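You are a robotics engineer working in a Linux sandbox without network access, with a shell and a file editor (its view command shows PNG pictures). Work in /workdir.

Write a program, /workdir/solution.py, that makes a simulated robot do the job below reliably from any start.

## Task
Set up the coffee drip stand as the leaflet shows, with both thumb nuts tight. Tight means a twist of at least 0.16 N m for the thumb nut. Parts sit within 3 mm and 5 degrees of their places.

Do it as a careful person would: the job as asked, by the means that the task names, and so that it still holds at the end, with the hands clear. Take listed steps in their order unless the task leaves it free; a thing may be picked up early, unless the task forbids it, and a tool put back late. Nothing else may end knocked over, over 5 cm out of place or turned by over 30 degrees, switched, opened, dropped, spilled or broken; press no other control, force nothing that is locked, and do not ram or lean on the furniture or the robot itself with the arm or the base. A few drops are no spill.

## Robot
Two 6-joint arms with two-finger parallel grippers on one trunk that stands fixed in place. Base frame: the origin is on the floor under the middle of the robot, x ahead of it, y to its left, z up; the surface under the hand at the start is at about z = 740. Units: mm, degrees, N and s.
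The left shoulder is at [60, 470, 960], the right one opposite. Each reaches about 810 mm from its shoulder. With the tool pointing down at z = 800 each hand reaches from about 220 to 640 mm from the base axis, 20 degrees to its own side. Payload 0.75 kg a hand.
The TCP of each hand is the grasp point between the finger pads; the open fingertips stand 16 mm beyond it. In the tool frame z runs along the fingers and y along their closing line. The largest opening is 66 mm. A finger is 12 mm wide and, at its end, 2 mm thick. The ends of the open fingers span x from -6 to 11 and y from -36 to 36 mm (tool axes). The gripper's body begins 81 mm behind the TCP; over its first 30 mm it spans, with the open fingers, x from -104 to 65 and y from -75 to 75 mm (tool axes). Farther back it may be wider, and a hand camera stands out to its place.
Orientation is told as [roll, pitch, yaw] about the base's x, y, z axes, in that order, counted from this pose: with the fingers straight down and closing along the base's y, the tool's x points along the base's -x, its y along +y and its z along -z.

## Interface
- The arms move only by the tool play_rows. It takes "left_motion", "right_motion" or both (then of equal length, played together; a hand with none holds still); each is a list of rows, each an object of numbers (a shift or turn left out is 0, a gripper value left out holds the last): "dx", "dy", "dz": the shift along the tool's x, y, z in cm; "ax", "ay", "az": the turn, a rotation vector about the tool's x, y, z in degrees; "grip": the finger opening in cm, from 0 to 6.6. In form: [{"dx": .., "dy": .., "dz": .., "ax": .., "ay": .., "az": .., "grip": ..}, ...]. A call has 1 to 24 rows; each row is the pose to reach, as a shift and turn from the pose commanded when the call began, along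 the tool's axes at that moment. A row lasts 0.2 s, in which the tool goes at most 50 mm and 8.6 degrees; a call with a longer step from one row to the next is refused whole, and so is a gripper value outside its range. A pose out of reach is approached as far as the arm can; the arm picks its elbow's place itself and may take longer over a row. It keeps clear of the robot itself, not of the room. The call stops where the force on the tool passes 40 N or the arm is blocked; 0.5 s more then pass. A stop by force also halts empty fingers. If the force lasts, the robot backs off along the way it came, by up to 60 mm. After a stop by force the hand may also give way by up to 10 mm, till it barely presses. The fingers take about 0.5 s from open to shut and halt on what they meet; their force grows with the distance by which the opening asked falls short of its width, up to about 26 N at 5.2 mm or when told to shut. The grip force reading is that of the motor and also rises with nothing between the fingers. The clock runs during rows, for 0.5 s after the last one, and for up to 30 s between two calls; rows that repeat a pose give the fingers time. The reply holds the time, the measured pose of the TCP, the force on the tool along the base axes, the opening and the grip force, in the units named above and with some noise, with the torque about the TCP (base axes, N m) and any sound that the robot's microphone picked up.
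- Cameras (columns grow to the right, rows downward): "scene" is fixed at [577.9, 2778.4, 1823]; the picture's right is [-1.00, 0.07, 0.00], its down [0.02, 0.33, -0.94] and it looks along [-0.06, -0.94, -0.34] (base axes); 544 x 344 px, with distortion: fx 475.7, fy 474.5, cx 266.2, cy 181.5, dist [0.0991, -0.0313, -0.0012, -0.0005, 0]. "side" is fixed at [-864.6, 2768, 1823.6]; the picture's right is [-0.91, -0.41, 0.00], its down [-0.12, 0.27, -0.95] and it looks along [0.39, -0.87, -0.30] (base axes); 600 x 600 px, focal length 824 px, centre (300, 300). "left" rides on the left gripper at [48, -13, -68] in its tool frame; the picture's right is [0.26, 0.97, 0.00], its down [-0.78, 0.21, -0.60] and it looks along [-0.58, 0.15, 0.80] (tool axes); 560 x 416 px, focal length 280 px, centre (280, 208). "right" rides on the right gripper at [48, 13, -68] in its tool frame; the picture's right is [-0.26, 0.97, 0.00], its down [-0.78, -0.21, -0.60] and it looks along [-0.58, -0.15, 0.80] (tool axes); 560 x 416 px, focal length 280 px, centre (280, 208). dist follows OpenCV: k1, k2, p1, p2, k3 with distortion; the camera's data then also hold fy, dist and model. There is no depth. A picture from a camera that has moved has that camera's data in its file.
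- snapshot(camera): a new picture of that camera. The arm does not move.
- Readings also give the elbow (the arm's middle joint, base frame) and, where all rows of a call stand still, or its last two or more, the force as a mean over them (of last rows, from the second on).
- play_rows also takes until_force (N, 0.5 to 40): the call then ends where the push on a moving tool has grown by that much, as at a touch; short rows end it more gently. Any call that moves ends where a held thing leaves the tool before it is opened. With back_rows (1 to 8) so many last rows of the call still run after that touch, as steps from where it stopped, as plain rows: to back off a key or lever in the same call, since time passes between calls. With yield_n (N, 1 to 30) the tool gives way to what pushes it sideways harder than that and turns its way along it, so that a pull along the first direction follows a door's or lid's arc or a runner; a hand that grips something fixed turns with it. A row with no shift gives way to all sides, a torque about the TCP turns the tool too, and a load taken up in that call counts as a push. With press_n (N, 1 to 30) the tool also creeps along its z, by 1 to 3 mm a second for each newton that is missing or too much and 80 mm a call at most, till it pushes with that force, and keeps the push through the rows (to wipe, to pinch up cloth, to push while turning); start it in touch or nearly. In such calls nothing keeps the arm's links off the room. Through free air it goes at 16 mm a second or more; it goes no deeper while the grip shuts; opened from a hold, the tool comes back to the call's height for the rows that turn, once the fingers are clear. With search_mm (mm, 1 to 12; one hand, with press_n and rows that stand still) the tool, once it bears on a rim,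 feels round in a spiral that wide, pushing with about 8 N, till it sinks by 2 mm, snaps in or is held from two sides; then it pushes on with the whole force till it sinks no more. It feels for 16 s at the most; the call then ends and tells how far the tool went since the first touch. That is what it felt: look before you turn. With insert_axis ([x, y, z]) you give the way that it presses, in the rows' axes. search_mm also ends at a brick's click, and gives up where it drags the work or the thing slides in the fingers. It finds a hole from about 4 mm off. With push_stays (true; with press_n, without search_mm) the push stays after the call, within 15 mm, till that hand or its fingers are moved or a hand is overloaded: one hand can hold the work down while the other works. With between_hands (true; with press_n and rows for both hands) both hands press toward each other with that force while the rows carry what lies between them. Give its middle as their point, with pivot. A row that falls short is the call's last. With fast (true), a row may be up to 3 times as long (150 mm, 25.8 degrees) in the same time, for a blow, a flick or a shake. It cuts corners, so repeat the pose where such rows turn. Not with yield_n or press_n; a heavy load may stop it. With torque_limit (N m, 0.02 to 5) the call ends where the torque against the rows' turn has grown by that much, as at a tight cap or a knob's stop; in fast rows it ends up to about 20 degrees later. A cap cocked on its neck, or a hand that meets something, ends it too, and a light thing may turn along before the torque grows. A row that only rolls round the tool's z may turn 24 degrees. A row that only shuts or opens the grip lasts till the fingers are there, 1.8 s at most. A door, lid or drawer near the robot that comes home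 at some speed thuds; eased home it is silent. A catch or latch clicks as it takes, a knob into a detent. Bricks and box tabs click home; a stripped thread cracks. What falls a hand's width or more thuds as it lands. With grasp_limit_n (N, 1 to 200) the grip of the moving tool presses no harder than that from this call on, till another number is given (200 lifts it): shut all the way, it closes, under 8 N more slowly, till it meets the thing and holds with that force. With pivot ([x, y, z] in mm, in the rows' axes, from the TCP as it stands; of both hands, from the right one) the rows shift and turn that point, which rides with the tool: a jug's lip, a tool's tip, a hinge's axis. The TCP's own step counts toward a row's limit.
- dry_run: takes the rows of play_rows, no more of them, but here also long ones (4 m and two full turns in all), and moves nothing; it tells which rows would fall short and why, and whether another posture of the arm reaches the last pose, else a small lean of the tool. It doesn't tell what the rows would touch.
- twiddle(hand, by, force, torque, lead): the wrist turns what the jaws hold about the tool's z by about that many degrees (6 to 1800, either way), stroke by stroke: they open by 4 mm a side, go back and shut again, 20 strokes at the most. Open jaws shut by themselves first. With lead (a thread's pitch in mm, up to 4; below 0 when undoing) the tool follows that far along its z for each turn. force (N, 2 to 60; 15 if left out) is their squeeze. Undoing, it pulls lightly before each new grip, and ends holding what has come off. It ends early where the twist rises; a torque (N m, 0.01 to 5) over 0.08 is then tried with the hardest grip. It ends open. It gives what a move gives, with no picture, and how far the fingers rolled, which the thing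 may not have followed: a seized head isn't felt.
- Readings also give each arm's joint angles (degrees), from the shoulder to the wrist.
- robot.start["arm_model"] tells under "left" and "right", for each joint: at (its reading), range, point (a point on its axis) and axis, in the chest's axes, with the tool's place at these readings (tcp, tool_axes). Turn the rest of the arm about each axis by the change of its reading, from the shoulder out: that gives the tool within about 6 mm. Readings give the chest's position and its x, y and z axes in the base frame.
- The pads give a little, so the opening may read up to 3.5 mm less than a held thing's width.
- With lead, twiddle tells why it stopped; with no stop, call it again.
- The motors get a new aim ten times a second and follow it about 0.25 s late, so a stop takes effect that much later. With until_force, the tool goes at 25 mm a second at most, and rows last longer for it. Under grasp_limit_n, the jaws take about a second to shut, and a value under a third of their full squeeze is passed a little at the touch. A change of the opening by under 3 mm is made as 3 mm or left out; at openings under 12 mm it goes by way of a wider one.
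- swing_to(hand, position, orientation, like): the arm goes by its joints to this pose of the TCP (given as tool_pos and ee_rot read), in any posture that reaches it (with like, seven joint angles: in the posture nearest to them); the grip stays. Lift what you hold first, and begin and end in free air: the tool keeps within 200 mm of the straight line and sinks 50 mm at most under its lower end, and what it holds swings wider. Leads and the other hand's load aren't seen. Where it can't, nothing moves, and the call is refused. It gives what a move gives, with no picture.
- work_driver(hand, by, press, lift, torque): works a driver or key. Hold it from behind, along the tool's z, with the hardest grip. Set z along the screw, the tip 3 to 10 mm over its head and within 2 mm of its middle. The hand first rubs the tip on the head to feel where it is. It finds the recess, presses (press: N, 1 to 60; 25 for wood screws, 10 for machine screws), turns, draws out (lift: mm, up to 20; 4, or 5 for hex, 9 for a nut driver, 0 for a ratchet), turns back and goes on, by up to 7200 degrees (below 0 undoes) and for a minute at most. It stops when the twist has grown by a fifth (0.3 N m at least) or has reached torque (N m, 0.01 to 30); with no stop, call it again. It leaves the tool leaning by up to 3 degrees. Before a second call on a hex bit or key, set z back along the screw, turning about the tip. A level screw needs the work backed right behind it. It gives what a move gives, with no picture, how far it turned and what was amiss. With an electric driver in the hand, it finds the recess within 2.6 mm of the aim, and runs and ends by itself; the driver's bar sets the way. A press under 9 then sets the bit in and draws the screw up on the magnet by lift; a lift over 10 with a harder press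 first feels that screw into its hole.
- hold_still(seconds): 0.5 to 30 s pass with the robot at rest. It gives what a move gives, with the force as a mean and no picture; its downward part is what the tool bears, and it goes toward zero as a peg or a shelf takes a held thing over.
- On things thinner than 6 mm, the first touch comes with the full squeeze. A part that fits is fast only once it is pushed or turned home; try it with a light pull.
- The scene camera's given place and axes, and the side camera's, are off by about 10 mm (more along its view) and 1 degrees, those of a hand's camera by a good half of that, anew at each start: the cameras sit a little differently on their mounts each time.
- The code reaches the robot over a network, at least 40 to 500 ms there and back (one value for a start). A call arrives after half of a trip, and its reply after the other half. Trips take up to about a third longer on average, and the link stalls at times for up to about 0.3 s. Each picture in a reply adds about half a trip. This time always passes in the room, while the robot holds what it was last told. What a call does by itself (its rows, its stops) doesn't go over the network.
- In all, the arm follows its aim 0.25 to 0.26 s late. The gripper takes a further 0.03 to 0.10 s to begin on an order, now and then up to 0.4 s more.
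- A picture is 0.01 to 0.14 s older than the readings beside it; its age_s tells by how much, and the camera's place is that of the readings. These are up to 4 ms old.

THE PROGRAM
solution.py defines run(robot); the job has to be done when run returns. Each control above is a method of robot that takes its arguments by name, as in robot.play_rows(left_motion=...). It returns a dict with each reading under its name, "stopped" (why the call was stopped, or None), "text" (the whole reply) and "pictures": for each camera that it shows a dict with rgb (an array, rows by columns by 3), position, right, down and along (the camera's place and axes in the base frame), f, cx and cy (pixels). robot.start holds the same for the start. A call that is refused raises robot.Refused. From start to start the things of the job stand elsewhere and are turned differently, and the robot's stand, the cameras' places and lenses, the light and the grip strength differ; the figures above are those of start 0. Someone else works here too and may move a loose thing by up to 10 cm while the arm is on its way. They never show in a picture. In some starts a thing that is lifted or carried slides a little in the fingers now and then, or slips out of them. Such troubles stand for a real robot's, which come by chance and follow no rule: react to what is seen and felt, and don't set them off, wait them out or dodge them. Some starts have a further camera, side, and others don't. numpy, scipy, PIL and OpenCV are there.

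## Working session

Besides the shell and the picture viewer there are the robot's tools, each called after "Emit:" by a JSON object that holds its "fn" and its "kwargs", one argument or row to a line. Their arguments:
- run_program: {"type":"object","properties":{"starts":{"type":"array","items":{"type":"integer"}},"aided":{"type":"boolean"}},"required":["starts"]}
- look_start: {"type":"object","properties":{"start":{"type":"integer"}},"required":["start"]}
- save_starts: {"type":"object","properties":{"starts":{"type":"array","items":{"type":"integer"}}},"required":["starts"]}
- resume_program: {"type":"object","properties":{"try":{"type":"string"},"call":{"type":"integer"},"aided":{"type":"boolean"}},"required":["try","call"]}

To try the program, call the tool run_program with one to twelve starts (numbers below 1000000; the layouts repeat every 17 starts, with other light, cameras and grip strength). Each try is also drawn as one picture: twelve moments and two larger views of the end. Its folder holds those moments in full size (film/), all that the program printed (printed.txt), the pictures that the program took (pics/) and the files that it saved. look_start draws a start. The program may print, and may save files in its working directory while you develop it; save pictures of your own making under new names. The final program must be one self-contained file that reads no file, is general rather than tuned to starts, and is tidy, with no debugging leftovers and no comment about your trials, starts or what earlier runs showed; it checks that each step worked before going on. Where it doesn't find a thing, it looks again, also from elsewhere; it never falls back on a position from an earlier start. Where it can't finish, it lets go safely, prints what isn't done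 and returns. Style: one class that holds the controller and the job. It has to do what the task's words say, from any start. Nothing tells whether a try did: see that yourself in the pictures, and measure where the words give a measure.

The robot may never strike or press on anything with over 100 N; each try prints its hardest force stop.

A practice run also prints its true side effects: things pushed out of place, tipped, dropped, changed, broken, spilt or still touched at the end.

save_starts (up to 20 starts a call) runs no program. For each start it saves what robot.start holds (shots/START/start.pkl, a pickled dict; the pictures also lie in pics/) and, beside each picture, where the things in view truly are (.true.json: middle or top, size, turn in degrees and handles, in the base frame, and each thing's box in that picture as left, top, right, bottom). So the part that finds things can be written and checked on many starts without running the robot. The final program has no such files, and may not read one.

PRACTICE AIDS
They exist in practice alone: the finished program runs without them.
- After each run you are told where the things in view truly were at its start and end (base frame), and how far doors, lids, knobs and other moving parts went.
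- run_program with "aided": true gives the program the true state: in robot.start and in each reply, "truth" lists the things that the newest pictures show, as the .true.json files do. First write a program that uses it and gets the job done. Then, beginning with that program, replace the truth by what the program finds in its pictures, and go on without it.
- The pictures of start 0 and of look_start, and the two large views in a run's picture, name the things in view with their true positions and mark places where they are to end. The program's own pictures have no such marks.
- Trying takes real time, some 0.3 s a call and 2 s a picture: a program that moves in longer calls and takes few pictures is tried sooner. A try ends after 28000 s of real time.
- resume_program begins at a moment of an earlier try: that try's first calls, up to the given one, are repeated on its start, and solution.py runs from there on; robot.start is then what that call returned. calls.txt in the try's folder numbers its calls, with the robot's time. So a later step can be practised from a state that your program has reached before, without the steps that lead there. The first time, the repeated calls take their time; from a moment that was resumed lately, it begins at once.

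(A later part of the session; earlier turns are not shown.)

Emit:
{"fn": "run_program", "kwargs": {
  "starts": [221,222,223,224,225,227,232,233,234,235,236,237],
  "aided": false
}}

```text
start 221: the program ran to its end; ended at 1732 s after 844 calls; force stops 0; side effects: none; picture: runs/028_start221/film.png
truly, at the start (base frame, mm): drip pan middle [574.0, 412.0, 757.0], turned 91.0 degrees; drip grid middle [538.0, -275.0, 766.0], turned -90.0 degrees; stand bridge middle [326.0, 74.0, 762.0], turned -96.0 degrees; coffee brush middle [320.0, -360.0, 787.0], turned -90.0 degrees; coffee beaker middle [422.0, 230.0, 785.0], turned -90.0 degrees; filter cup middle [418.0, -177.0, 777.0], turned 87.0 degrees; press disc middle [417.0, -398.0, 767.0], turned -103.0 degrees; filter lid middle [320.0, -220.0, 761.0], turned 55.0 degrees; stand post middle [380.0, 415.0, 825.0], turned -90.0 degrees; coffee beaker middle [536.0, 224.0, 785.0], turned 86.0 degrees; filter cup middle [430.0, -283.0, 777.0], turned -90.0 degrees; press disc middle [293.0, -428.0, 764.0], turned -179.0 degrees; filter lid middle [316.0, 340.0, 761.0], turned -166.0 degrees; stand post middle [445.0, 415.0, 825.0], turned -90.0 degrees; thumb nut middle [309.0, 427.0, 755.0], turned -129.0 degrees; thumb nut middle [436.0, 374.0, 755.0], turned 176.0 degrees
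truly, at the end (base frame, mm): drip pan middle [460.0, 15.0, 775.0], turned -90.0 degrees; drip grid middle [460.0, 16.0, 788.0], turned -90.0 degrees; stand bridge middle [459.0, 15.0, 902.0], turned -90.0 degrees; coffee brush middle [460.0, 15.0, 917.0], turned -135.0 degrees; coffee beaker middle [460.0, -36.0, 821.0], turned -60.0 degrees; filter cup middle [460.0, 66.0, 921.0], turned -3.0 degrees; press disc middle [459.0, 67.0, 930.0], turned 21.0 degrees; filter lid middle [459.0, -38.0, 957.0], turned -16.0 degrees; stand post middle [460.0, 145.0, 843.0], turned -3.0 degrees; coffee beaker middle [461.0, 67.0, 821.0], turned 175.0 degrees; filter cup middle [459.0, -38.0, 921.0], turned -2.0 degrees; press disc middle [459.0, -37.0, 930.0], turned -1.0 degrees; filter lid middle [460.0, 66.0, 957.0], turned -3.0 degrees; stand post middle [460.0, -115.0, 843.0], turned -92.0 degrees; thumb nut middle [460.0, 145.0, 915.0], turned -160.0 degrees; thumb nut middle [460.0, -115.0, 915.0], turned -68.0 degrees

start 222: the program ran to its end; ended at 2191 s after 1117 calls; force stops 0; side effects: none; picture: runs/028_start222/film.png
truly, at the start (base frame, mm): drip pan middle [673.0, 364.0, 757.0], turned 160.0 degrees; drip grid middle [638.0, -275.0, 766.0], turned -90.0 degrees; stand bridge middle [392.0, 31.0, 762.0], turned -90.0 degrees; coffee brush middle [420.0, -360.0, 787.0], turned -90.0 degrees; coffee beaker middle [508.0, 239.0, 785.0], turned -70.0 degrees; filter cup middle [530.0, -195.0, 777.0], turned -90.0 degrees; press disc middle [436.0, -206.0, 767.0], turned 85.0 degrees; filter lid middle [440.0, -275.0, 761.0], turned -90.0 degrees; stand post middle [480.0, 415.0, 825.0], turned -90.0 degrees; coffee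 beaker middle [510.0, 348.0, 785.0], turned 25.0 degrees; filter cup middle [530.0, -283.0, 777.0], turned -90.0 degrees; press disc middle [486.0, -408.0, 767.0], turned 161.0 degrees; filter lid middle [372.0, 434.0, 759.0], turned -128.0 degrees; stand post middle [545.0, 415.0, 825.0], turned -90.0 degrees; thumb nut middle [652.0, 167.0, 755.0], turned -151.0 degrees; thumb nut middle [361.0, 256.0, 749.0], turned 120.0 degrees
truly, at the end (base frame, mm): drip pan middle [560.0, 15.0, 775.0], turned 90.0 degrees; drip grid middle [560.0, 15.0, 788.0], turned -90.0 degrees; stand bridge middle [560.0, 15.0, 902.0], turned -90.0 degrees; coffee brush middle [560.0, 14.0, 917.0], turned -16.0 degrees; coffee beaker middle [561.0, -37.0, 821.0], turned -128.0 degrees; filter cup middle [560.0, -37.0, 921.0], turned -135.0 degrees; filter lid middle [560.0, -38.0, 957.0], turned -28.0 degrees; stand post middle [560.0, 145.0, 843.0], turned -2.0 degrees; coffee beaker middle [560.0, 68.0, 821.0], turned -95.0 degrees; filter cup middle [560.0, 67.0, 921.0], turned -151.0 degrees; press disc middle [560.0, 67.0, 930.0], turned 74.0 degrees; filter lid middle [560.0, 67.0, 957.0], turned 66.0 degrees; stand post middle [560.0, -115.0, 843.0], turned 88.0 degrees; thumb nut middle [560.0, -115.0, 915.0], turned 2.0 degrees; thumb nut middle [560.0, 145.0, 915.0], turned 60.0 degrees
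setback: the pan sits askew
setback: the beaker sits askew
setback: the nut is not where it was

start 223: the program ran to its end; ended at 2420 s after 1124 calls; force stops 0; side effects: none; picture: runs/028_start223/film.png
truly, at the start (base frame, mm): drip pan middle [632.0, 255.0, 757.0], turned -90.0 degrees; drip grid middle [638.0, -325.0, 766.0], turned -90.0 degrees; stand bridge middle [418.0, -35.0, 762.0], turned -90.0 degrees; coffee brush middle [420.0, -410.0, 787.0], turned -90.0 degrees; coffee beaker middle [514.0, 199.0, 785.0], turned -100.0 degrees; filter cup middle [607.0, -484.0, 773.0], turned -171.0 degrees; press disc middle [534.0, -249.0, 767.0], turned 13.0 degrees; filter lid middle [482.0, -441.0, 761.0], turned -74.0 degrees; stand post middle [480.0, 365.0, 825.0], turned -90.0 degrees; coffee beaker middle [382.0, 343.0, 785.0], turned 87.0 degrees; filter cup middle [482.0, -349.0, 777.0], turned 154.0 degrees; press disc middle [363.0, -316.0, 766.0], turned -91.0 degrees; filter lid middle [376.0, 248.0, 761.0], turned -81.0 degrees; stand post middle [545.0, 365.0, 825.0], turned -90.0 degrees; thumb nut middle [419.0, 158.0, 755.0], turned -135.0 degrees; thumb nut middle [360.0, 163.0, 749.0], turned 126.0 degrees
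truly, at the end (base frame, mm): drip pan middle [562.0, -33.0, 775.0], turned -90.0 degrees; drip grid middle [562.0, -33.0, 788.0], turned -90.0 degrees; stand bridge middle [561.0, -33.0, 902.0], turned -90.0 degrees; coffee brush middle [560.0, -33.0, 917.0], turned -105.0 degrees; coffee beaker middle [561.0, -85.0, 821.0], turned 177.0 degrees; filter cup middle [561.0, 19.0, 921.0], turned -38.0 degrees; press disc middle [561.0, 19.0, 930.0], turned -34.0 degrees; filter lid middle [560.0, -86.0, 957.0], turned -117.0 degrees; stand post middle [561.0, 96.0, 843.0], turned -2.0 degrees; coffee beaker middle [562.0, 17.0, 821.0], turned -4.0 degrees; filter cup middle [560.0, -86.0, 921.0], turned 119.0 degrees; press disc middle [560.0, -85.0, 930.0], turned 178.0 degrees; filter lid middle [561.0, 19.0, 957.0], turned -157.0 degrees; stand post middle [562.0, -164.0, 843.0], turned -2.0 degrees; thumb nut middle [562.0, -164.0, 915.0], turned -79.0 degrees; thumb nut middle [561.0, 96.0, 915.0], turned -39.0 degrees
setback: the grid does not go in
setback: the nut is not where it was
setback: the cup is not where it was

start 224: the program ran to its end; ended at 1710 s after 852 calls; force stops 0; side effects: none; picture: runs/028_start224/film.png
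truly, at the start (base frame, mm): drip pan middle [532.0, 305.0, 757.0], turned -90.0 degrees; drip grid middle [538.0, -275.0, 766.0], turned -90.0 degrees; stand bridge middle [318.0, 15.0, 762.0], turned -90.0 degrees; coffee brush middle [320.0, -360.0, 787.0], turned -90.0 degrees; coffee beaker middle [422.0, 230.0, 785.0], turned -90.0 degrees; filter cup middle [430.0, -195.0, 777.0], turned -90.0 degrees; press disc middle [340.0, -190.0, 767.0], turned -90.0 degrees; filter lid middle [288.0, -271.0, 761.0], turned -55.0 degrees; stand post middle [380.0, 415.0, 825.0], turned -90.0 degrees; coffee beaker middle [422.0, 320.0, 785.0], turned -90.0 degrees; filter cup middle [430.0, -283.0, 777.0], turned -90.0 degrees; press disc middle [383.0, -404.0, 767.0], turned -161.0 degrees; filter lid middle [299.0, 422.0, 761.0], turned -107.0 degrees; stand post middle [445.0, 415.0, 825.0], turned -90.0 degrees; thumb nut middle [282.0, 283.0, 755.0], turned 145.0 degrees; thumb nut middle [305.0, 226.0, 755.0], turned 39.0 degrees
truly, at the end (base frame, mm): drip pan middle [461.0, 15.0, 775.0], turned -90.0 degrees; drip grid middle [461.0, 15.0, 788.0], turned -91.0 degrees; stand bridge middle [461.0, 14.0, 902.0], turned -90.0 degrees; coffee brush middle [462.0, 15.0, 917.0], turned -139.0 degrees; coffee beaker middle [460.0, -36.0, 821.0], turned -59.0 degrees; filter cup middle [461.0, 66.0, 921.0], turned -33.0 degrees; press disc middle [462.0, 67.0, 930.0], turned -135.0 degrees; filter lid middle [461.0, -38.0, 957.0], turned 126.0 degrees; stand post middle [462.0, 145.0, 843.0], turned -3.0 degrees; coffee beaker middle [463.0, 67.0, 821.0], turned 45.0 degrees; filter cup middle [462.0, -38.0, 921.0], turned 1.0 degrees; press disc middle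 [461.0, -38.0, 930.0], turned 154.0 degrees; filter lid middle [462.0, 66.0, 957.0], turned -17.0 degrees; stand post middle [461.0, -115.0, 843.0], turned 87.0 degrees; thumb nut middle [461.0, -115.0, 915.0], turned -137.0 degrees; thumb nut middle [462.0, 145.0, 915.0], turned 14.0 degrees
setback: the beaker sits askew

start 225: the program ran to its end; ended at 2200 s after 981 calls; force stops 0; side effects: none; picture: runs/028_start225/film.png
truly, at the start (base frame, mm): drip pan middle [582.0, 205.0, 757.0], turned -90.0 degrees; drip grid middle [588.0, -375.0, 766.0], turned -90.0 degrees; stand bridge middle [368.0, -85.0, 762.0], turned -90.0 degrees; coffee brush middle [370.0, -460.0, 787.0], turned -90.0 degrees; coffee beaker middle [472.0, 130.0, 785.0], turned -90.0 degrees; filter cup middle [480.0, -295.0, 777.0], turned -90.0 degrees; press disc middle [336.0, -286.0, 767.0], turned -158.0 degrees; filter lid middle [366.0, -371.0, 761.0], turned -180.0 degrees; stand post middle [430.0, 315.0, 825.0], turned -90.0 degrees; coffee beaker middle [494.0, 242.0, 785.0], turned -179.0 degrees; filter cup middle [452.0, -464.0, 777.0], turned 102.0 degrees; filter lid middle [378.0, 250.0, 761.0], turned -90.0 degrees; stand post middle [495.0, 315.0, 825.0], turned -90.0 degrees; thumb nut middle [308.0, 303.0, 754.0], turned -89.0 degrees; thumb nut middle [582.0, 356.0, 749.0], turned -85.0 degrees; prep board middle [480.0, -85.0, 755.0], turned -90.0 degrees
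truly, at the end (base frame, mm): drip pan middle [511.0, -85.0, 775.0], turned -90.0 degrees; drip grid middle [511.0, -85.0, 788.0], turned -90.0 degrees; stand bridge middle [511.0, -84.0, 902.0], turned -90.0 degrees; coffee brush middle [511.0, -83.0, 917.0], turned -105.0 degrees; coffee beaker middle [512.0, -135.0, 821.0], turned -60.0 degrees; filter cup middle [511.0, -32.0, 921.0], turned -140.0 degrees; filter lid middle [511.0, -136.0, 957.0], turned 29.0 degrees; stand post middle [510.0, 45.0, 843.0], turned -93.0 degrees; coffee beaker middle [511.0, -33.0, 821.0], turned 90.0 degrees; filter cup middle [512.0, -136.0, 921.0], turned -169.0 degrees; filter lid middle [511.0, -32.0, 957.0], turned -168.0 degrees; stand post middle [510.0, -215.0, 843.0], turned -3.0 degrees; thumb nut middle [510.0, -215.0, 915.0], turned -22.0 degrees; thumb nut middle [510.0, 45.0, 915.0], turned 99.0 degrees
setback: the grid is not where it was

start 227: the program ran to its end; ended at 2397 s after 1263 calls; force stops 0; side effects: none; picture: runs/028_start227/film.png
truly, at the start (base frame, mm): drip pan middle [682.0, 255.0, 757.0], turned -90.0 degrees; drip grid middle [747.0, -361.0, 762.0], turned -125.0 degrees; stand bridge middle [468.0, -35.0, 762.0], turned -90.0 degrees; coffee brush middle [470.0, -410.0, 787.0], turned -90.0 degrees; coffee beaker middle [574.0, 195.0, 785.0], turned 91.0 degrees; filter cup middle [580.0, -245.0, 777.0], turned -90.0 degrees; press disc middle [451.0, -235.0, 767.0], turned -102.0 degrees; filter lid middle [490.0, -325.0, 761.0], turned -90.0 degrees; stand post middle [530.0, 365.0, 825.0], turned -90.0 degrees; coffee beaker middle [443.0, 394.0, 785.0], turned 123.0 degrees; filter cup middle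 [580.0, -333.0, 777.0], turned -90.0 degrees; press disc middle [463.0, -478.0, 764.0], turned -134.0 degrees; filter lid middle [456.0, 260.0, 761.0], turned -80.0 degrees; stand post middle [595.0, 365.0, 825.0], turned -90.0 degrees; thumb nut middle [501.0, 152.0, 755.0], turned -49.0 degrees; thumb nut middle [413.0, 148.0, 753.0], turned -87.0 degrees
truly, at the end (base frame, mm): drip pan middle [611.0, -34.0, 775.0], turned -90.0 degrees; drip grid middle [612.0, -34.0, 788.0], turned -90.0 degrees; stand bridge middle [611.0, -34.0, 902.0], turned -90.0 degrees; coffee brush middle [611.0, -33.0, 917.0], turned 2.0 degrees; coffee beaker middle [612.0, 18.0, 821.0], turned 135.0 degrees; filter cup middle [611.0, -86.0, 921.0], turned -134.0 degrees; press disc middle [610.0, 19.0, 930.0], turned -10.0 degrees; filter lid middle [611.0, -86.0, 957.0], turned -15.0 degrees; stand post middle [610.0, -164.0, 843.0], turned 178.0 degrees; coffee beaker middle [610.0, -87.0, 821.0], turned 1.0 degrees; filter cup middle [611.0, 19.0, 921.0], turned -148.0 degrees; filter lid middle [610.0, 19.0, 957.0], turned -170.0 degrees; stand post middle [610.0, 95.0, 843.0], turned -2.0 degrees; thumb nut middle [610.0, -164.0, 915.0], turned -120.0 degrees; thumb nut middle [610.0, 95.0, 915.0], turned -32.0 degrees
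setback: the grid cannot be seated as it is held
setback: the beaker sits askew

start 232: the program ran to its end; ended at 1765 s after 942 calls; force stops 0; side effects: none; picture: runs/028_start232/film.png
truly, at the start (base frame, mm): drip pan middle [638.0, 197.0, 757.0], turned 72.0 degrees; drip grid middle [647.0, -491.0, 762.0], turned 176.0 degrees; stand bridge middle [368.0, -135.0, 762.0], turned -90.0 degrees; coffee brush middle [370.0, -510.0, 787.0], turned -90.0 degrees; coffee beaker middle [460.0, 164.0, 785.0], turned -17.0 degrees; filter cup middle [480.0, -345.0, 777.0], turned -90.0 degrees; press disc middle [485.0, -420.0, 767.0], turned 53.0 degrees; filter lid middle [390.0, -425.0, 761.0], turned -90.0 degrees; stand post middle [430.0, 265.0, 825.0], turned -90.0 degrees; coffee beaker middle [328.0, 183.0, 785.0], turned -13.0 degrees; filter cup middle [573.0, -396.0, 777.0], turned 97.0 degrees; press disc middle [313.0, -344.0, 766.0], turned -100.0 degrees; filter lid middle [354.0, 275.0, 761.0], turned -62.0 degrees; stand post middle [495.0, 265.0, 825.0], turned -90.0 degrees; thumb nut middle [361.0, 112.0, 755.0], turned -133.0 degrees; thumb nut middle [605.0, -87.0, 755.0], turned 173.0 degrees
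truly, at the end (base frame, mm): drip pan middle [511.0, -134.0, 775.0], turned 90.0 degrees; drip grid middle [511.0, -133.0, 789.0], turned 90.0 degrees; stand bridge middle [511.0, -136.0, 902.0], turned -90.0 degrees; coffee brush middle [511.0, -136.0, 917.0], turned -105.0 degrees; coffee beaker middle [512.0, -83.0, 824.0], turned -78.0 degrees; filter cup middle [512.0, -187.0, 921.0], turned 119.0 degrees; press disc middle [512.0, -187.0, 930.0], turned -98.0 degrees; filter lid middle [511.0, -188.0, 957.0], turned 104.0 degrees; stand post middle [510.0, -5.0, 843.0], turned -92.0 degrees; coffee beaker middle [510.0, -186.0, 822.0], turned -15.0 degrees; filter cup middle [511.0, -83.0, 921.0], turned -174.0 degrees; press disc middle [511.0, -82.0, 930.0], turned 138.0 degrees; filter lid middle [510.0, -83.0, 957.0], turned -152.0 degrees; stand post middle [510.0, -265.0, 843.0], turned 87.0 degrees; thumb nut middle [510.0, -5.0, 915.0], turned 104.0 degrees; thumb nut middle [510.0, -265.0, 915.0], turned -55.0 degrees
setback: the fingers are held up at the beaker

start 233: the program ran to its end; ended at 1958 s after 970 calls; force stops 0; side effects: none; picture: runs/028_start233/film.png
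truly, at the start (base frame, mm): drip pan middle [689.0, 324.0, 757.0], turned 22.0 degrees; drip grid middle [675.0, -334.0, 762.0], turned -30.0 degrees; stand bridge middle [418.0, 15.0, 762.0], turned -90.0 degrees; coffee brush middle [420.0, -360.0, 787.0], turned -90.0 degrees; coffee beaker middle [522.0, 230.0, 785.0], turned -90.0 degrees; filter cup middle [556.0, -180.0, 777.0], turned 89.0 degrees; press disc middle [380.0, -172.0, 767.0], turned 1.0 degrees; filter lid middle [413.0, -257.0, 761.0], turned 135.0 degrees; stand post middle [480.0, 415.0, 825.0], turned -90.0 degrees; coffee beaker middle [522.0, 320.0, 785.0], turned -90.0 degrees; filter cup middle [635.0, -188.0, 777.0], turned 150.0 degrees; press disc middle [504.0, -377.0, 767.0], turned 175.0 degrees; filter lid middle [413.0, 226.0, 761.0], turned 12.0 degrees; stand post middle [545.0, 415.0, 825.0], turned -90.0 degrees; thumb nut middle [650.0, 95.0, 755.0], turned 74.0 degrees; thumb nut middle [363.0, 309.0, 752.0], turned 43.0 degrees
truly, at the end (base frame, mm): drip pan middle [561.0, 15.0, 775.0], turned -90.0 degrees; drip grid middle [561.0, 15.0, 788.0], turned -90.0 degrees; stand bridge middle [561.0, 15.0, 902.0], turned -90.0 degrees; coffee brush middle [561.0, 16.0, 917.0], turned -15.0 degrees; coffee beaker middle [560.0, -36.0, 821.0], turned 165.0 degrees; filter cup middle [561.0, 67.0, 921.0], turned 59.0 degrees; press disc middle [562.0, 67.0, 930.0], turned 16.0 degrees; filter lid middle [562.0, -37.0, 957.0], turned -151.0 degrees; stand post middle [560.0, 145.0, 843.0], turned -2.0 degrees; coffee beaker middle [561.0, 68.0, 821.0], turned -168.0 degrees; filter cup middle [562.0, -37.0, 921.0], turned 149.0 degrees; press disc middle [562.0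, -36.0, 930.0], turned 160.0 degrees; filter lid middle [561.0, 68.0, 957.0], turned -49.0 degrees; stand post middle [560.0, -115.0, 843.0], turned -1.0 degrees; thumb nut middle [560.0, 145.0, 915.0], turned 28.0 degrees; thumb nut middle [560.0, -115.0, 915.0], turned 17.0 degrees
setback: the left arm was stopped: stopped in row 4 (left hand): the held thing left the tool; the commanded pose is now the measured one
setback: the brush is not where it was

start 234: the program ran to its end; ended at 1860 s after 921 calls; force stops 0; side effects: none; picture: runs/028_start234/film.png
truly, at the start (base frame, mm): drip pan middle [626.0, 350.0, 757.0], turned -170.0 degrees; drip grid middle [588.0, -325.0, 766.0], turned -90.0 degrees; stand bridge middle [368.0, -35.0, 762.0], turned -90.0 degrees; coffee brush middle [370.0, -410.0, 787.0], turned -90.0 degrees; coffee beaker middle [455.0, 215.0, 785.0], turned -84.0 degrees; filter cup middle [480.0, -245.0, 777.0], turned -90.0 degrees; press disc middle [380.0, -251.0, 767.0], turned 1.0 degrees; filter lid middle [390.0, -325.0, 761.0], turned -90.0 degrees; stand post middle [430.0, 365.0, 825.0], turned -90.0 degrees; coffee beaker middle [352.0, 413.0, 782.0], turned 82.0 degrees; filter cup middle [485.0, -319.0, 777.0], turned 5.0 degrees; press disc middle [440.0, -472.0, 766.0], turned -63.0 degrees; filter lid middle [378.0, 300.0, 761.0], turned -90.0 degrees; stand post middle [495.0, 365.0, 825.0], turned -90.0 degrees; thumb nut middle [445.0, 294.0, 755.0], turned -35.0 degrees; thumb nut middle [357.0, 155.0, 755.0], turned -27.0 degrees
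truly, at the end (base frame, mm): drip pan middle [510.0, -34.0, 775.0], turned 90.0 degrees; drip grid middle [510.0, -33.0, 788.0], turned -90.0 degrees; stand bridge middle [509.0, -35.0, 902.0], turned -89.0 degrees; coffee brush middle [509.0, -35.0, 917.0], turned 61.0 degrees; coffee beaker middle [510.0, -85.0, 821.0], turned -143.0 degrees; filter cup middle [509.0, 17.0, 921.0], turned -44.0 degrees; press disc middle [509.0, -87.0, 930.0], turned 77.0 degrees; filter lid middle [510.0, -87.0, 957.0], turned 1.0 degrees; stand post middle [508.0, 95.0, 843.0], turned -2.0 degrees; coffee beaker middle [509.0, 19.0, 821.0], turned -95.0 degrees; filter cup middle [510.0, -86.0, 921.0], turned 110.0 degrees; press disc middle [508.0, 17.0, 930.0], turned 57.0 degrees; filter lid middle [509.0, 17.0, 957.0], turned -44.0 degrees; stand post middle [510.0, -164.0, 843.0], turned -2.0 degrees; thumb nut middle [508.0, 95.0, 915.0], turned -59.0 degrees; thumb nut middle [510.0, -164.0, 915.0], turned 102.0 degrees

start 235: the program ran to its end; ended at 1634 s after 855 calls; force stops 0; side effects: none; picture: runs/028_start235/film.png
truly, at the start (base frame, mm): drip pan middle [590.0, 387.0, 757.0], turned 93.0 degrees; drip grid middle [588.0, -325.0, 766.0], turned -90.0 degrees; stand bridge middle [368.0, -35.0, 762.0], turned -90.0 degrees; coffee brush middle [370.0, -410.0, 787.0], turned -90.0 degrees; coffee beaker middle [376.0, 290.0, 785.0], turned -100.0 degrees; filter cup middle [480.0, -245.0, 777.0], turned -90.0 degrees; press disc middle [332.0, -254.0, 767.0], turned 153.0 degrees; filter lid middle [395.0, -345.0, 761.0], turned 96.0 degrees; stand post middle [430.0, 365.0, 825.0], turned -90.0 degrees; coffee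 beaker middle [655.0, 220.0, 782.0], turned 8.0 degrees; filter cup middle [547.0, -485.0, 773.0], turned 31.0 degrees; press disc middle [470.0, -321.0, 767.0], turned -162.0 degrees; filter lid middle [356.0, 375.0, 761.0], turned 96.0 degrees; stand post middle [495.0, 365.0, 825.0], turned -90.0 degrees; thumb nut middle [328.0, 185.0, 755.0], turned -8.0 degrees; thumb nut middle [581.0, 227.0, 755.0], turned -26.0 degrees
truly, at the end (base frame, mm): drip pan middle [510.0, -34.0, 775.0], turned 90.0 degrees; drip grid middle [510.0, -35.0, 788.0], turned -90.0 degrees; stand bridge middle [510.0, -34.0, 902.0], turned -89.0 degrees; coffee brush middle [511.0, -33.0, 917.0], turned 62.0 degrees; coffee beaker middle [509.0, 18.0, 821.0], turned 171.0 degrees; filter cup middle [510.0, 18.0, 921.0], turned -1.0 degrees; press disc middle [512.0, -86.0, 930.0], turned -131.0 degrees; filter lid middle [511.0, -86.0, 957.0], turned -173.0 degrees; stand post middle [509.0, 95.0, 843.0], turned -2.0 degrees; coffee beaker middle [511.0, -87.0, 821.0], turned -47.0 degrees; filter cup middle [511.0, -86.0, 921.0], turned 165.0 degrees; press disc middle [510.0, 18.0, 930.0], turned -71.0 degrees; filter lid middle [510.0, 18.0, 957.0], turned 142.0 degrees; stand post middle [511.0, -164.0, 843.0], turned -2.0 degrees; thumb nut middle [511.0, -164.0, 915.0], turned 111.0 degrees; thumb nut middle [509.0, 95.0, 915.0], turned -66.0 degrees

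start 236: the program ran to its end; ended at 1864 s after 929 calls; force stops 0; side effects: none; picture: runs/028_start236/film.png
truly, at the start (base frame, mm): drip pan middle [601.0, 320.0, 757.0], turned 103.0 degrees; drip grid middle [652.0, -391.0, 762.0], turned -42.0 degrees; stand bridge middle [368.0, -35.0, 762.0], turned -90.0 degrees; coffee brush middle [370.0, -410.0, 787.0], turned -90.0 degrees; coffee beaker middle [472.0, 180.0, 785.0], turned -90.0 degrees; filter cup middle [475.0, -256.0, 777.0], turned 19.0 degrees; press disc middle [390.0, -240.0, 767.0], turned -90.0 degrees; filter lid middle [368.0, -330.0, 761.0], turned 5.0 degrees; stand post middle [430.0, 365.0, 825.0], turned -90.0 degrees; coffee beaker middle [472.0, 270.0, 785.0], turned -90.0 degrees; filter cup middle [480.0, -333.0, 777.0], turned -90.0 degrees; press disc middle [432.0, -421.0, 767.0], turned -54.0 degrees; filter lid middle [378.0, 300.0, 761.0], turned -90.0 degrees; stand post middle [495.0, 365.0, 825.0], turned -90.0 degrees; thumb nut middle [383.0, 218.0, 755.0], turned -9.0 degrees; thumb nut middle [314.0, 151.0, 753.0], turned -99.0 degrees
truly, at the end (base frame, mm): drip pan middle [510.0, -35.0, 775.0], turned 90.0 degrees; drip grid middle [511.0, -35.0, 788.0], turned -90.0 degrees; stand bridge middle [511.0, -35.0, 902.0], turned -90.0 degrees; coffee brush middle [511.0, -34.0, 917.0], turned 78.0 degrees; coffee beaker middle [509.0, -86.0, 821.0], turned -154.0 degrees; filter cup middle [510.0, 17.0, 921.0], turned -10.0 degrees; press disc middle [510.0, 16.0, 930.0], turned -29.0 degrees; filter lid middle [511.0, -86.0, 957.0], turned 110.0 degrees; stand post middle [510.0, 95.0, 843.0], turned -2.0 degrees; coffee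 beaker middle [510.0, 18.0, 821.0], turned 165.0 degrees; filter cup middle [511.0, -86.0, 921.0], turned 28.0 degrees; press disc middle [511.0, -87.0, 930.0], turned 37.0 degrees; filter lid middle [510.0, 16.0, 957.0], turned 165.0 degrees; stand post middle [511.0, -164.0, 843.0], turned -2.0 degrees; thumb nut middle [510.0, 95.0, 915.0], turned 50.0 degrees; thumb nut middle [511.0, -164.0, 915.0], turned -72.0 degrees
setback: the right arm was stopped: stopped in row 6 (right hand): the held thing left the tool; the commanded pose is now the measured one

start 237: the program ran to its end; ended at 2002 s after 1001 calls; force stops 0; side effects: none; picture: runs/028_start237/film.png
truly, at the start (base frame, mm): drip pan middle [683.0, 362.0, 757.0], turned -77.0 degrees; drip grid middle [686.0, -359.0, 762.0], turned -90.0 degrees; stand bridge middle [418.0, 15.0, 762.0], turned -90.0 degrees; coffee brush middle [420.0, -360.0, 787.0], turned -90.0 degrees; coffee beaker middle [522.0, 230.0, 785.0], turned -90.0 degrees; filter cup middle [618.0, -182.0, 777.0], turned -14.0 degrees; press disc middle [509.0, -180.0, 767.0], turned -108.0 degrees; filter lid middle [504.0, -421.0, 760.0], turned 148.0 degrees; stand post middle [480.0, 415.0, 825.0], turned -90.0 degrees; coffee beaker middle [556.0, 346.0, 785.0], turned 59.0 degrees; filter cup middle [545.0, -270.0, 777.0], turned 99.0 degrees; press disc middle [595.0, -413.0, 767.0], turned -155.0 degrees; filter lid middle [421.0, 305.0, 761.0], turned -102.0 degrees; stand post middle [545.0, 415.0, 825.0], turned -90.0 degrees; thumb nut middle [430.0, 213.0, 755.0], turned -90.0 degrees; thumb nut middle [363.0, 375.0, 751.0], turned -64.0 degrees
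truly, at the end (base frame, mm): drip pan middle [561.0, 15.0, 775.0], turned -90.0 degrees; drip grid middle [560.0, 15.0, 788.0], turned -90.0 degrees; stand bridge middle [560.0, 15.0, 902.0], turned -90.0 degrees; coffee brush middle [560.0, 16.0, 917.0], turned -15.0 degrees; coffee beaker middle [560.0, -37.0, 821.0], turned 120.0 degrees; filter cup middle [561.0, -37.0, 921.0], turned -45.0 degrees; filter lid middle [561.0, -38.0, 957.0], turned -109.0 degrees; stand post middle [560.0, 145.0, 843.0], turned -2.0 degrees; coffee beaker middle [560.0, 67.0, 821.0], turned -65.0 degrees; filter cup middle [561.0, 67.0, 921.0], turned 39.0 degrees; filter lid middle [561.0, 68.0, 957.0], turned -158.0 degrees; stand post middle [560.0, -114.0, 843.0], turned 178.0 degrees; thumb nut middle [560.0, 145.0, 915.0], turned -180.0 degrees; thumb nut middle [560.0, -114.0, 915.0], turned -21.0 degrees
setback: the grid is not where it was
setback: the beaker cannot be seated as it is held
```

View /workdir/runs/028_start232/film.png

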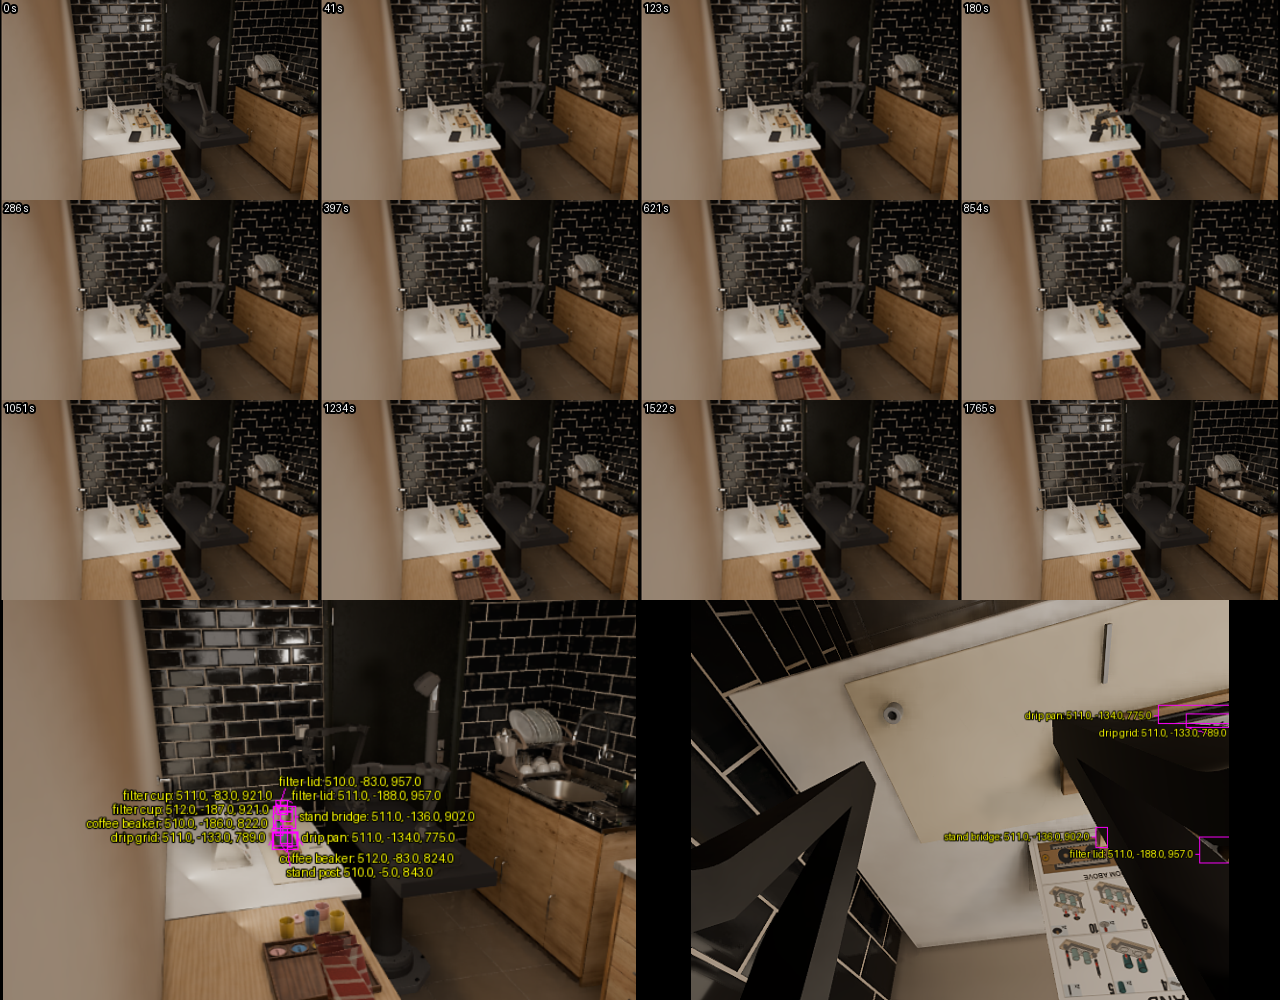

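```bash
cd /workdir && ls runs/028_start232 runs/028_start232/film && ls runs/028_start232/pics | wc -l && cat runs/028_start232/printed.txt && cat dev/rawshow.py && ls runs/028_start232/pics | head -8
```

```text
runs/028_start232:
calls.txt
film
film.png
pics
printed.txt
solution.py

runs/028_start232/film:
00_0s.png
01_41s.png
02_123s.png
03_180s.png
04_286s.png
05_397s.png
06_621s.png
07_854s.png
08_1051s.png
09_1234s.png
10_1522s.png
11_1765s.png
322
setback: the fingers are held up at the beaker
"""usage: rawshow.py run first_call last_call [cols] [scale]: pictures of a run without a trace"""
exec(open('/workdir/dev/lib.py').read())
run=glob.glob(f'/workdir/runs/{sys.argv[1]}*')[0]; a,b=int(sys.argv[2]),int(sys.argv[3]); cols=int(sys.argv[4]) if len(sys.argv)>4 else 4; sc=float(sys.argv[5]) if len(sys.argv)>5 else .75
C=[int(l.split()[0]) for l in open(run+'/calls.txt') if 'snapshot' in l]
PIC=dict(zip(C[::-1],sorted(glob.glob(run+'/pics/*.png'),key=lambda f:-int(os.path.basename(f).split('_')[0]))))
ims=[]
for c in C:
    if a<=c<=b:
        f=PIC[c]; im=np.ascontiguousarray(shown(develop(np.array(Image.open(f).convert('RGB'))).image)); cv2.putText(im,f"{c} {f.split('_')[-1][0]}",(4,20),0,.7,(255,0,0),2); ims.append(im)
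        print(c,os.path.basename(f),json.load(open(f[:-3]+'json'))['position'])
sheet(ims,min(cols,len(ims)),scale=sc)
000_left.json
000_left.png
000_right.json
000_right.png
000_scene.json
000_scene.png
000_side.json
000_side.png
```

```bash
cd /workdir && grep -n snapshot runs/028_start232/calls.txt | awk '{printf "%s ", $0; print ""}' | sed -n 18,62p | cut -c1-70; ls runs/028_start232/pics | sed -n 36,130p | grep png | tr '\n' ' '
```

```text
58:58 123.2 s snapshot 
61:61 131.0 s snapshot 
64:64 134.4 s snapshot 
69:69 140.3 s snapshot 
73:73 148.7 s snapshot 
81:81 168.4 s snapshot 
84:84 171.5 s snapshot 
92:92 180.9 s snapshot 
96:96 189.4 s snapshot 
104:104 207.6 s snapshot 
107:107 211.1 s snapshot 
113:113 217.7 s snapshot 
117:117 223.6 s snapshot 
120:120 231.2 s snapshot 
124:124 242.0 s snapshot 
130:130 249.2 s snapshot 
132:132 250.6 s snapshot 
137:137 263.1 s snapshot 
141:141 267.4 s snapshot 
149:149 277.0 s snapshot 
154:154 287.6 s snapshot 
157:157 295.4 s snapshot 
161:161 305.2 s snapshot 
177:177 330.2 s snapshot 
179:179 331.6 s snapshot 
184:184 348.0 s snapshot 
187:187 351.2 s snapshot 
192:192 357.1 s snapshot 
196:196 365.0 s snapshot 
200:200 374.6 s snapshot 
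206:206 382.4 s snapshot 
208:208 383.9 s snapshot 
214:214 398.9 s snapshot 
217:217 402.2 s snapshot 
227:227 417.0 s snapshot 
230:230 420.4 s snapshot 
238:238 430.1 s snapshot 
243:243 439.4 s snapshot 
247:247 448.7 s snapshot 
253:253 456.4 s snapshot 
255:255 457.8 s snapshot 
259:259 471.3 s snapshot 
262:262 475.4 s snapshot 
267:267 481.6 s snapshot 
271:271 489.5 s snapshot 
055_right.png 061_right.png 064_right.png 068_right.png 072_right.png 076_right.png 079_right.png 085_right.png 090_right.png 099_left.png 103_left.png 112_left.png 117_left.png 126_right.png 129_right.png 136_right.png 140_right.png 144_left.png 148_left.png 155_right.png 157_left.png 163_right.png 167_right.png 176_right.png 182_right.png 185_left.png 190_left.png 207_right.png 209_left.png 215_left.png 218_left.png 224_left.png 228_left.png 232_right.png 239_left.png 241_right.png 248_right.png 251_right.png 261_right.png 265_right.png 273_right.png 278_right.png 283_left.png 289_right.png 291_left.png 296_left.png 299_left.png 304_left.png 
```

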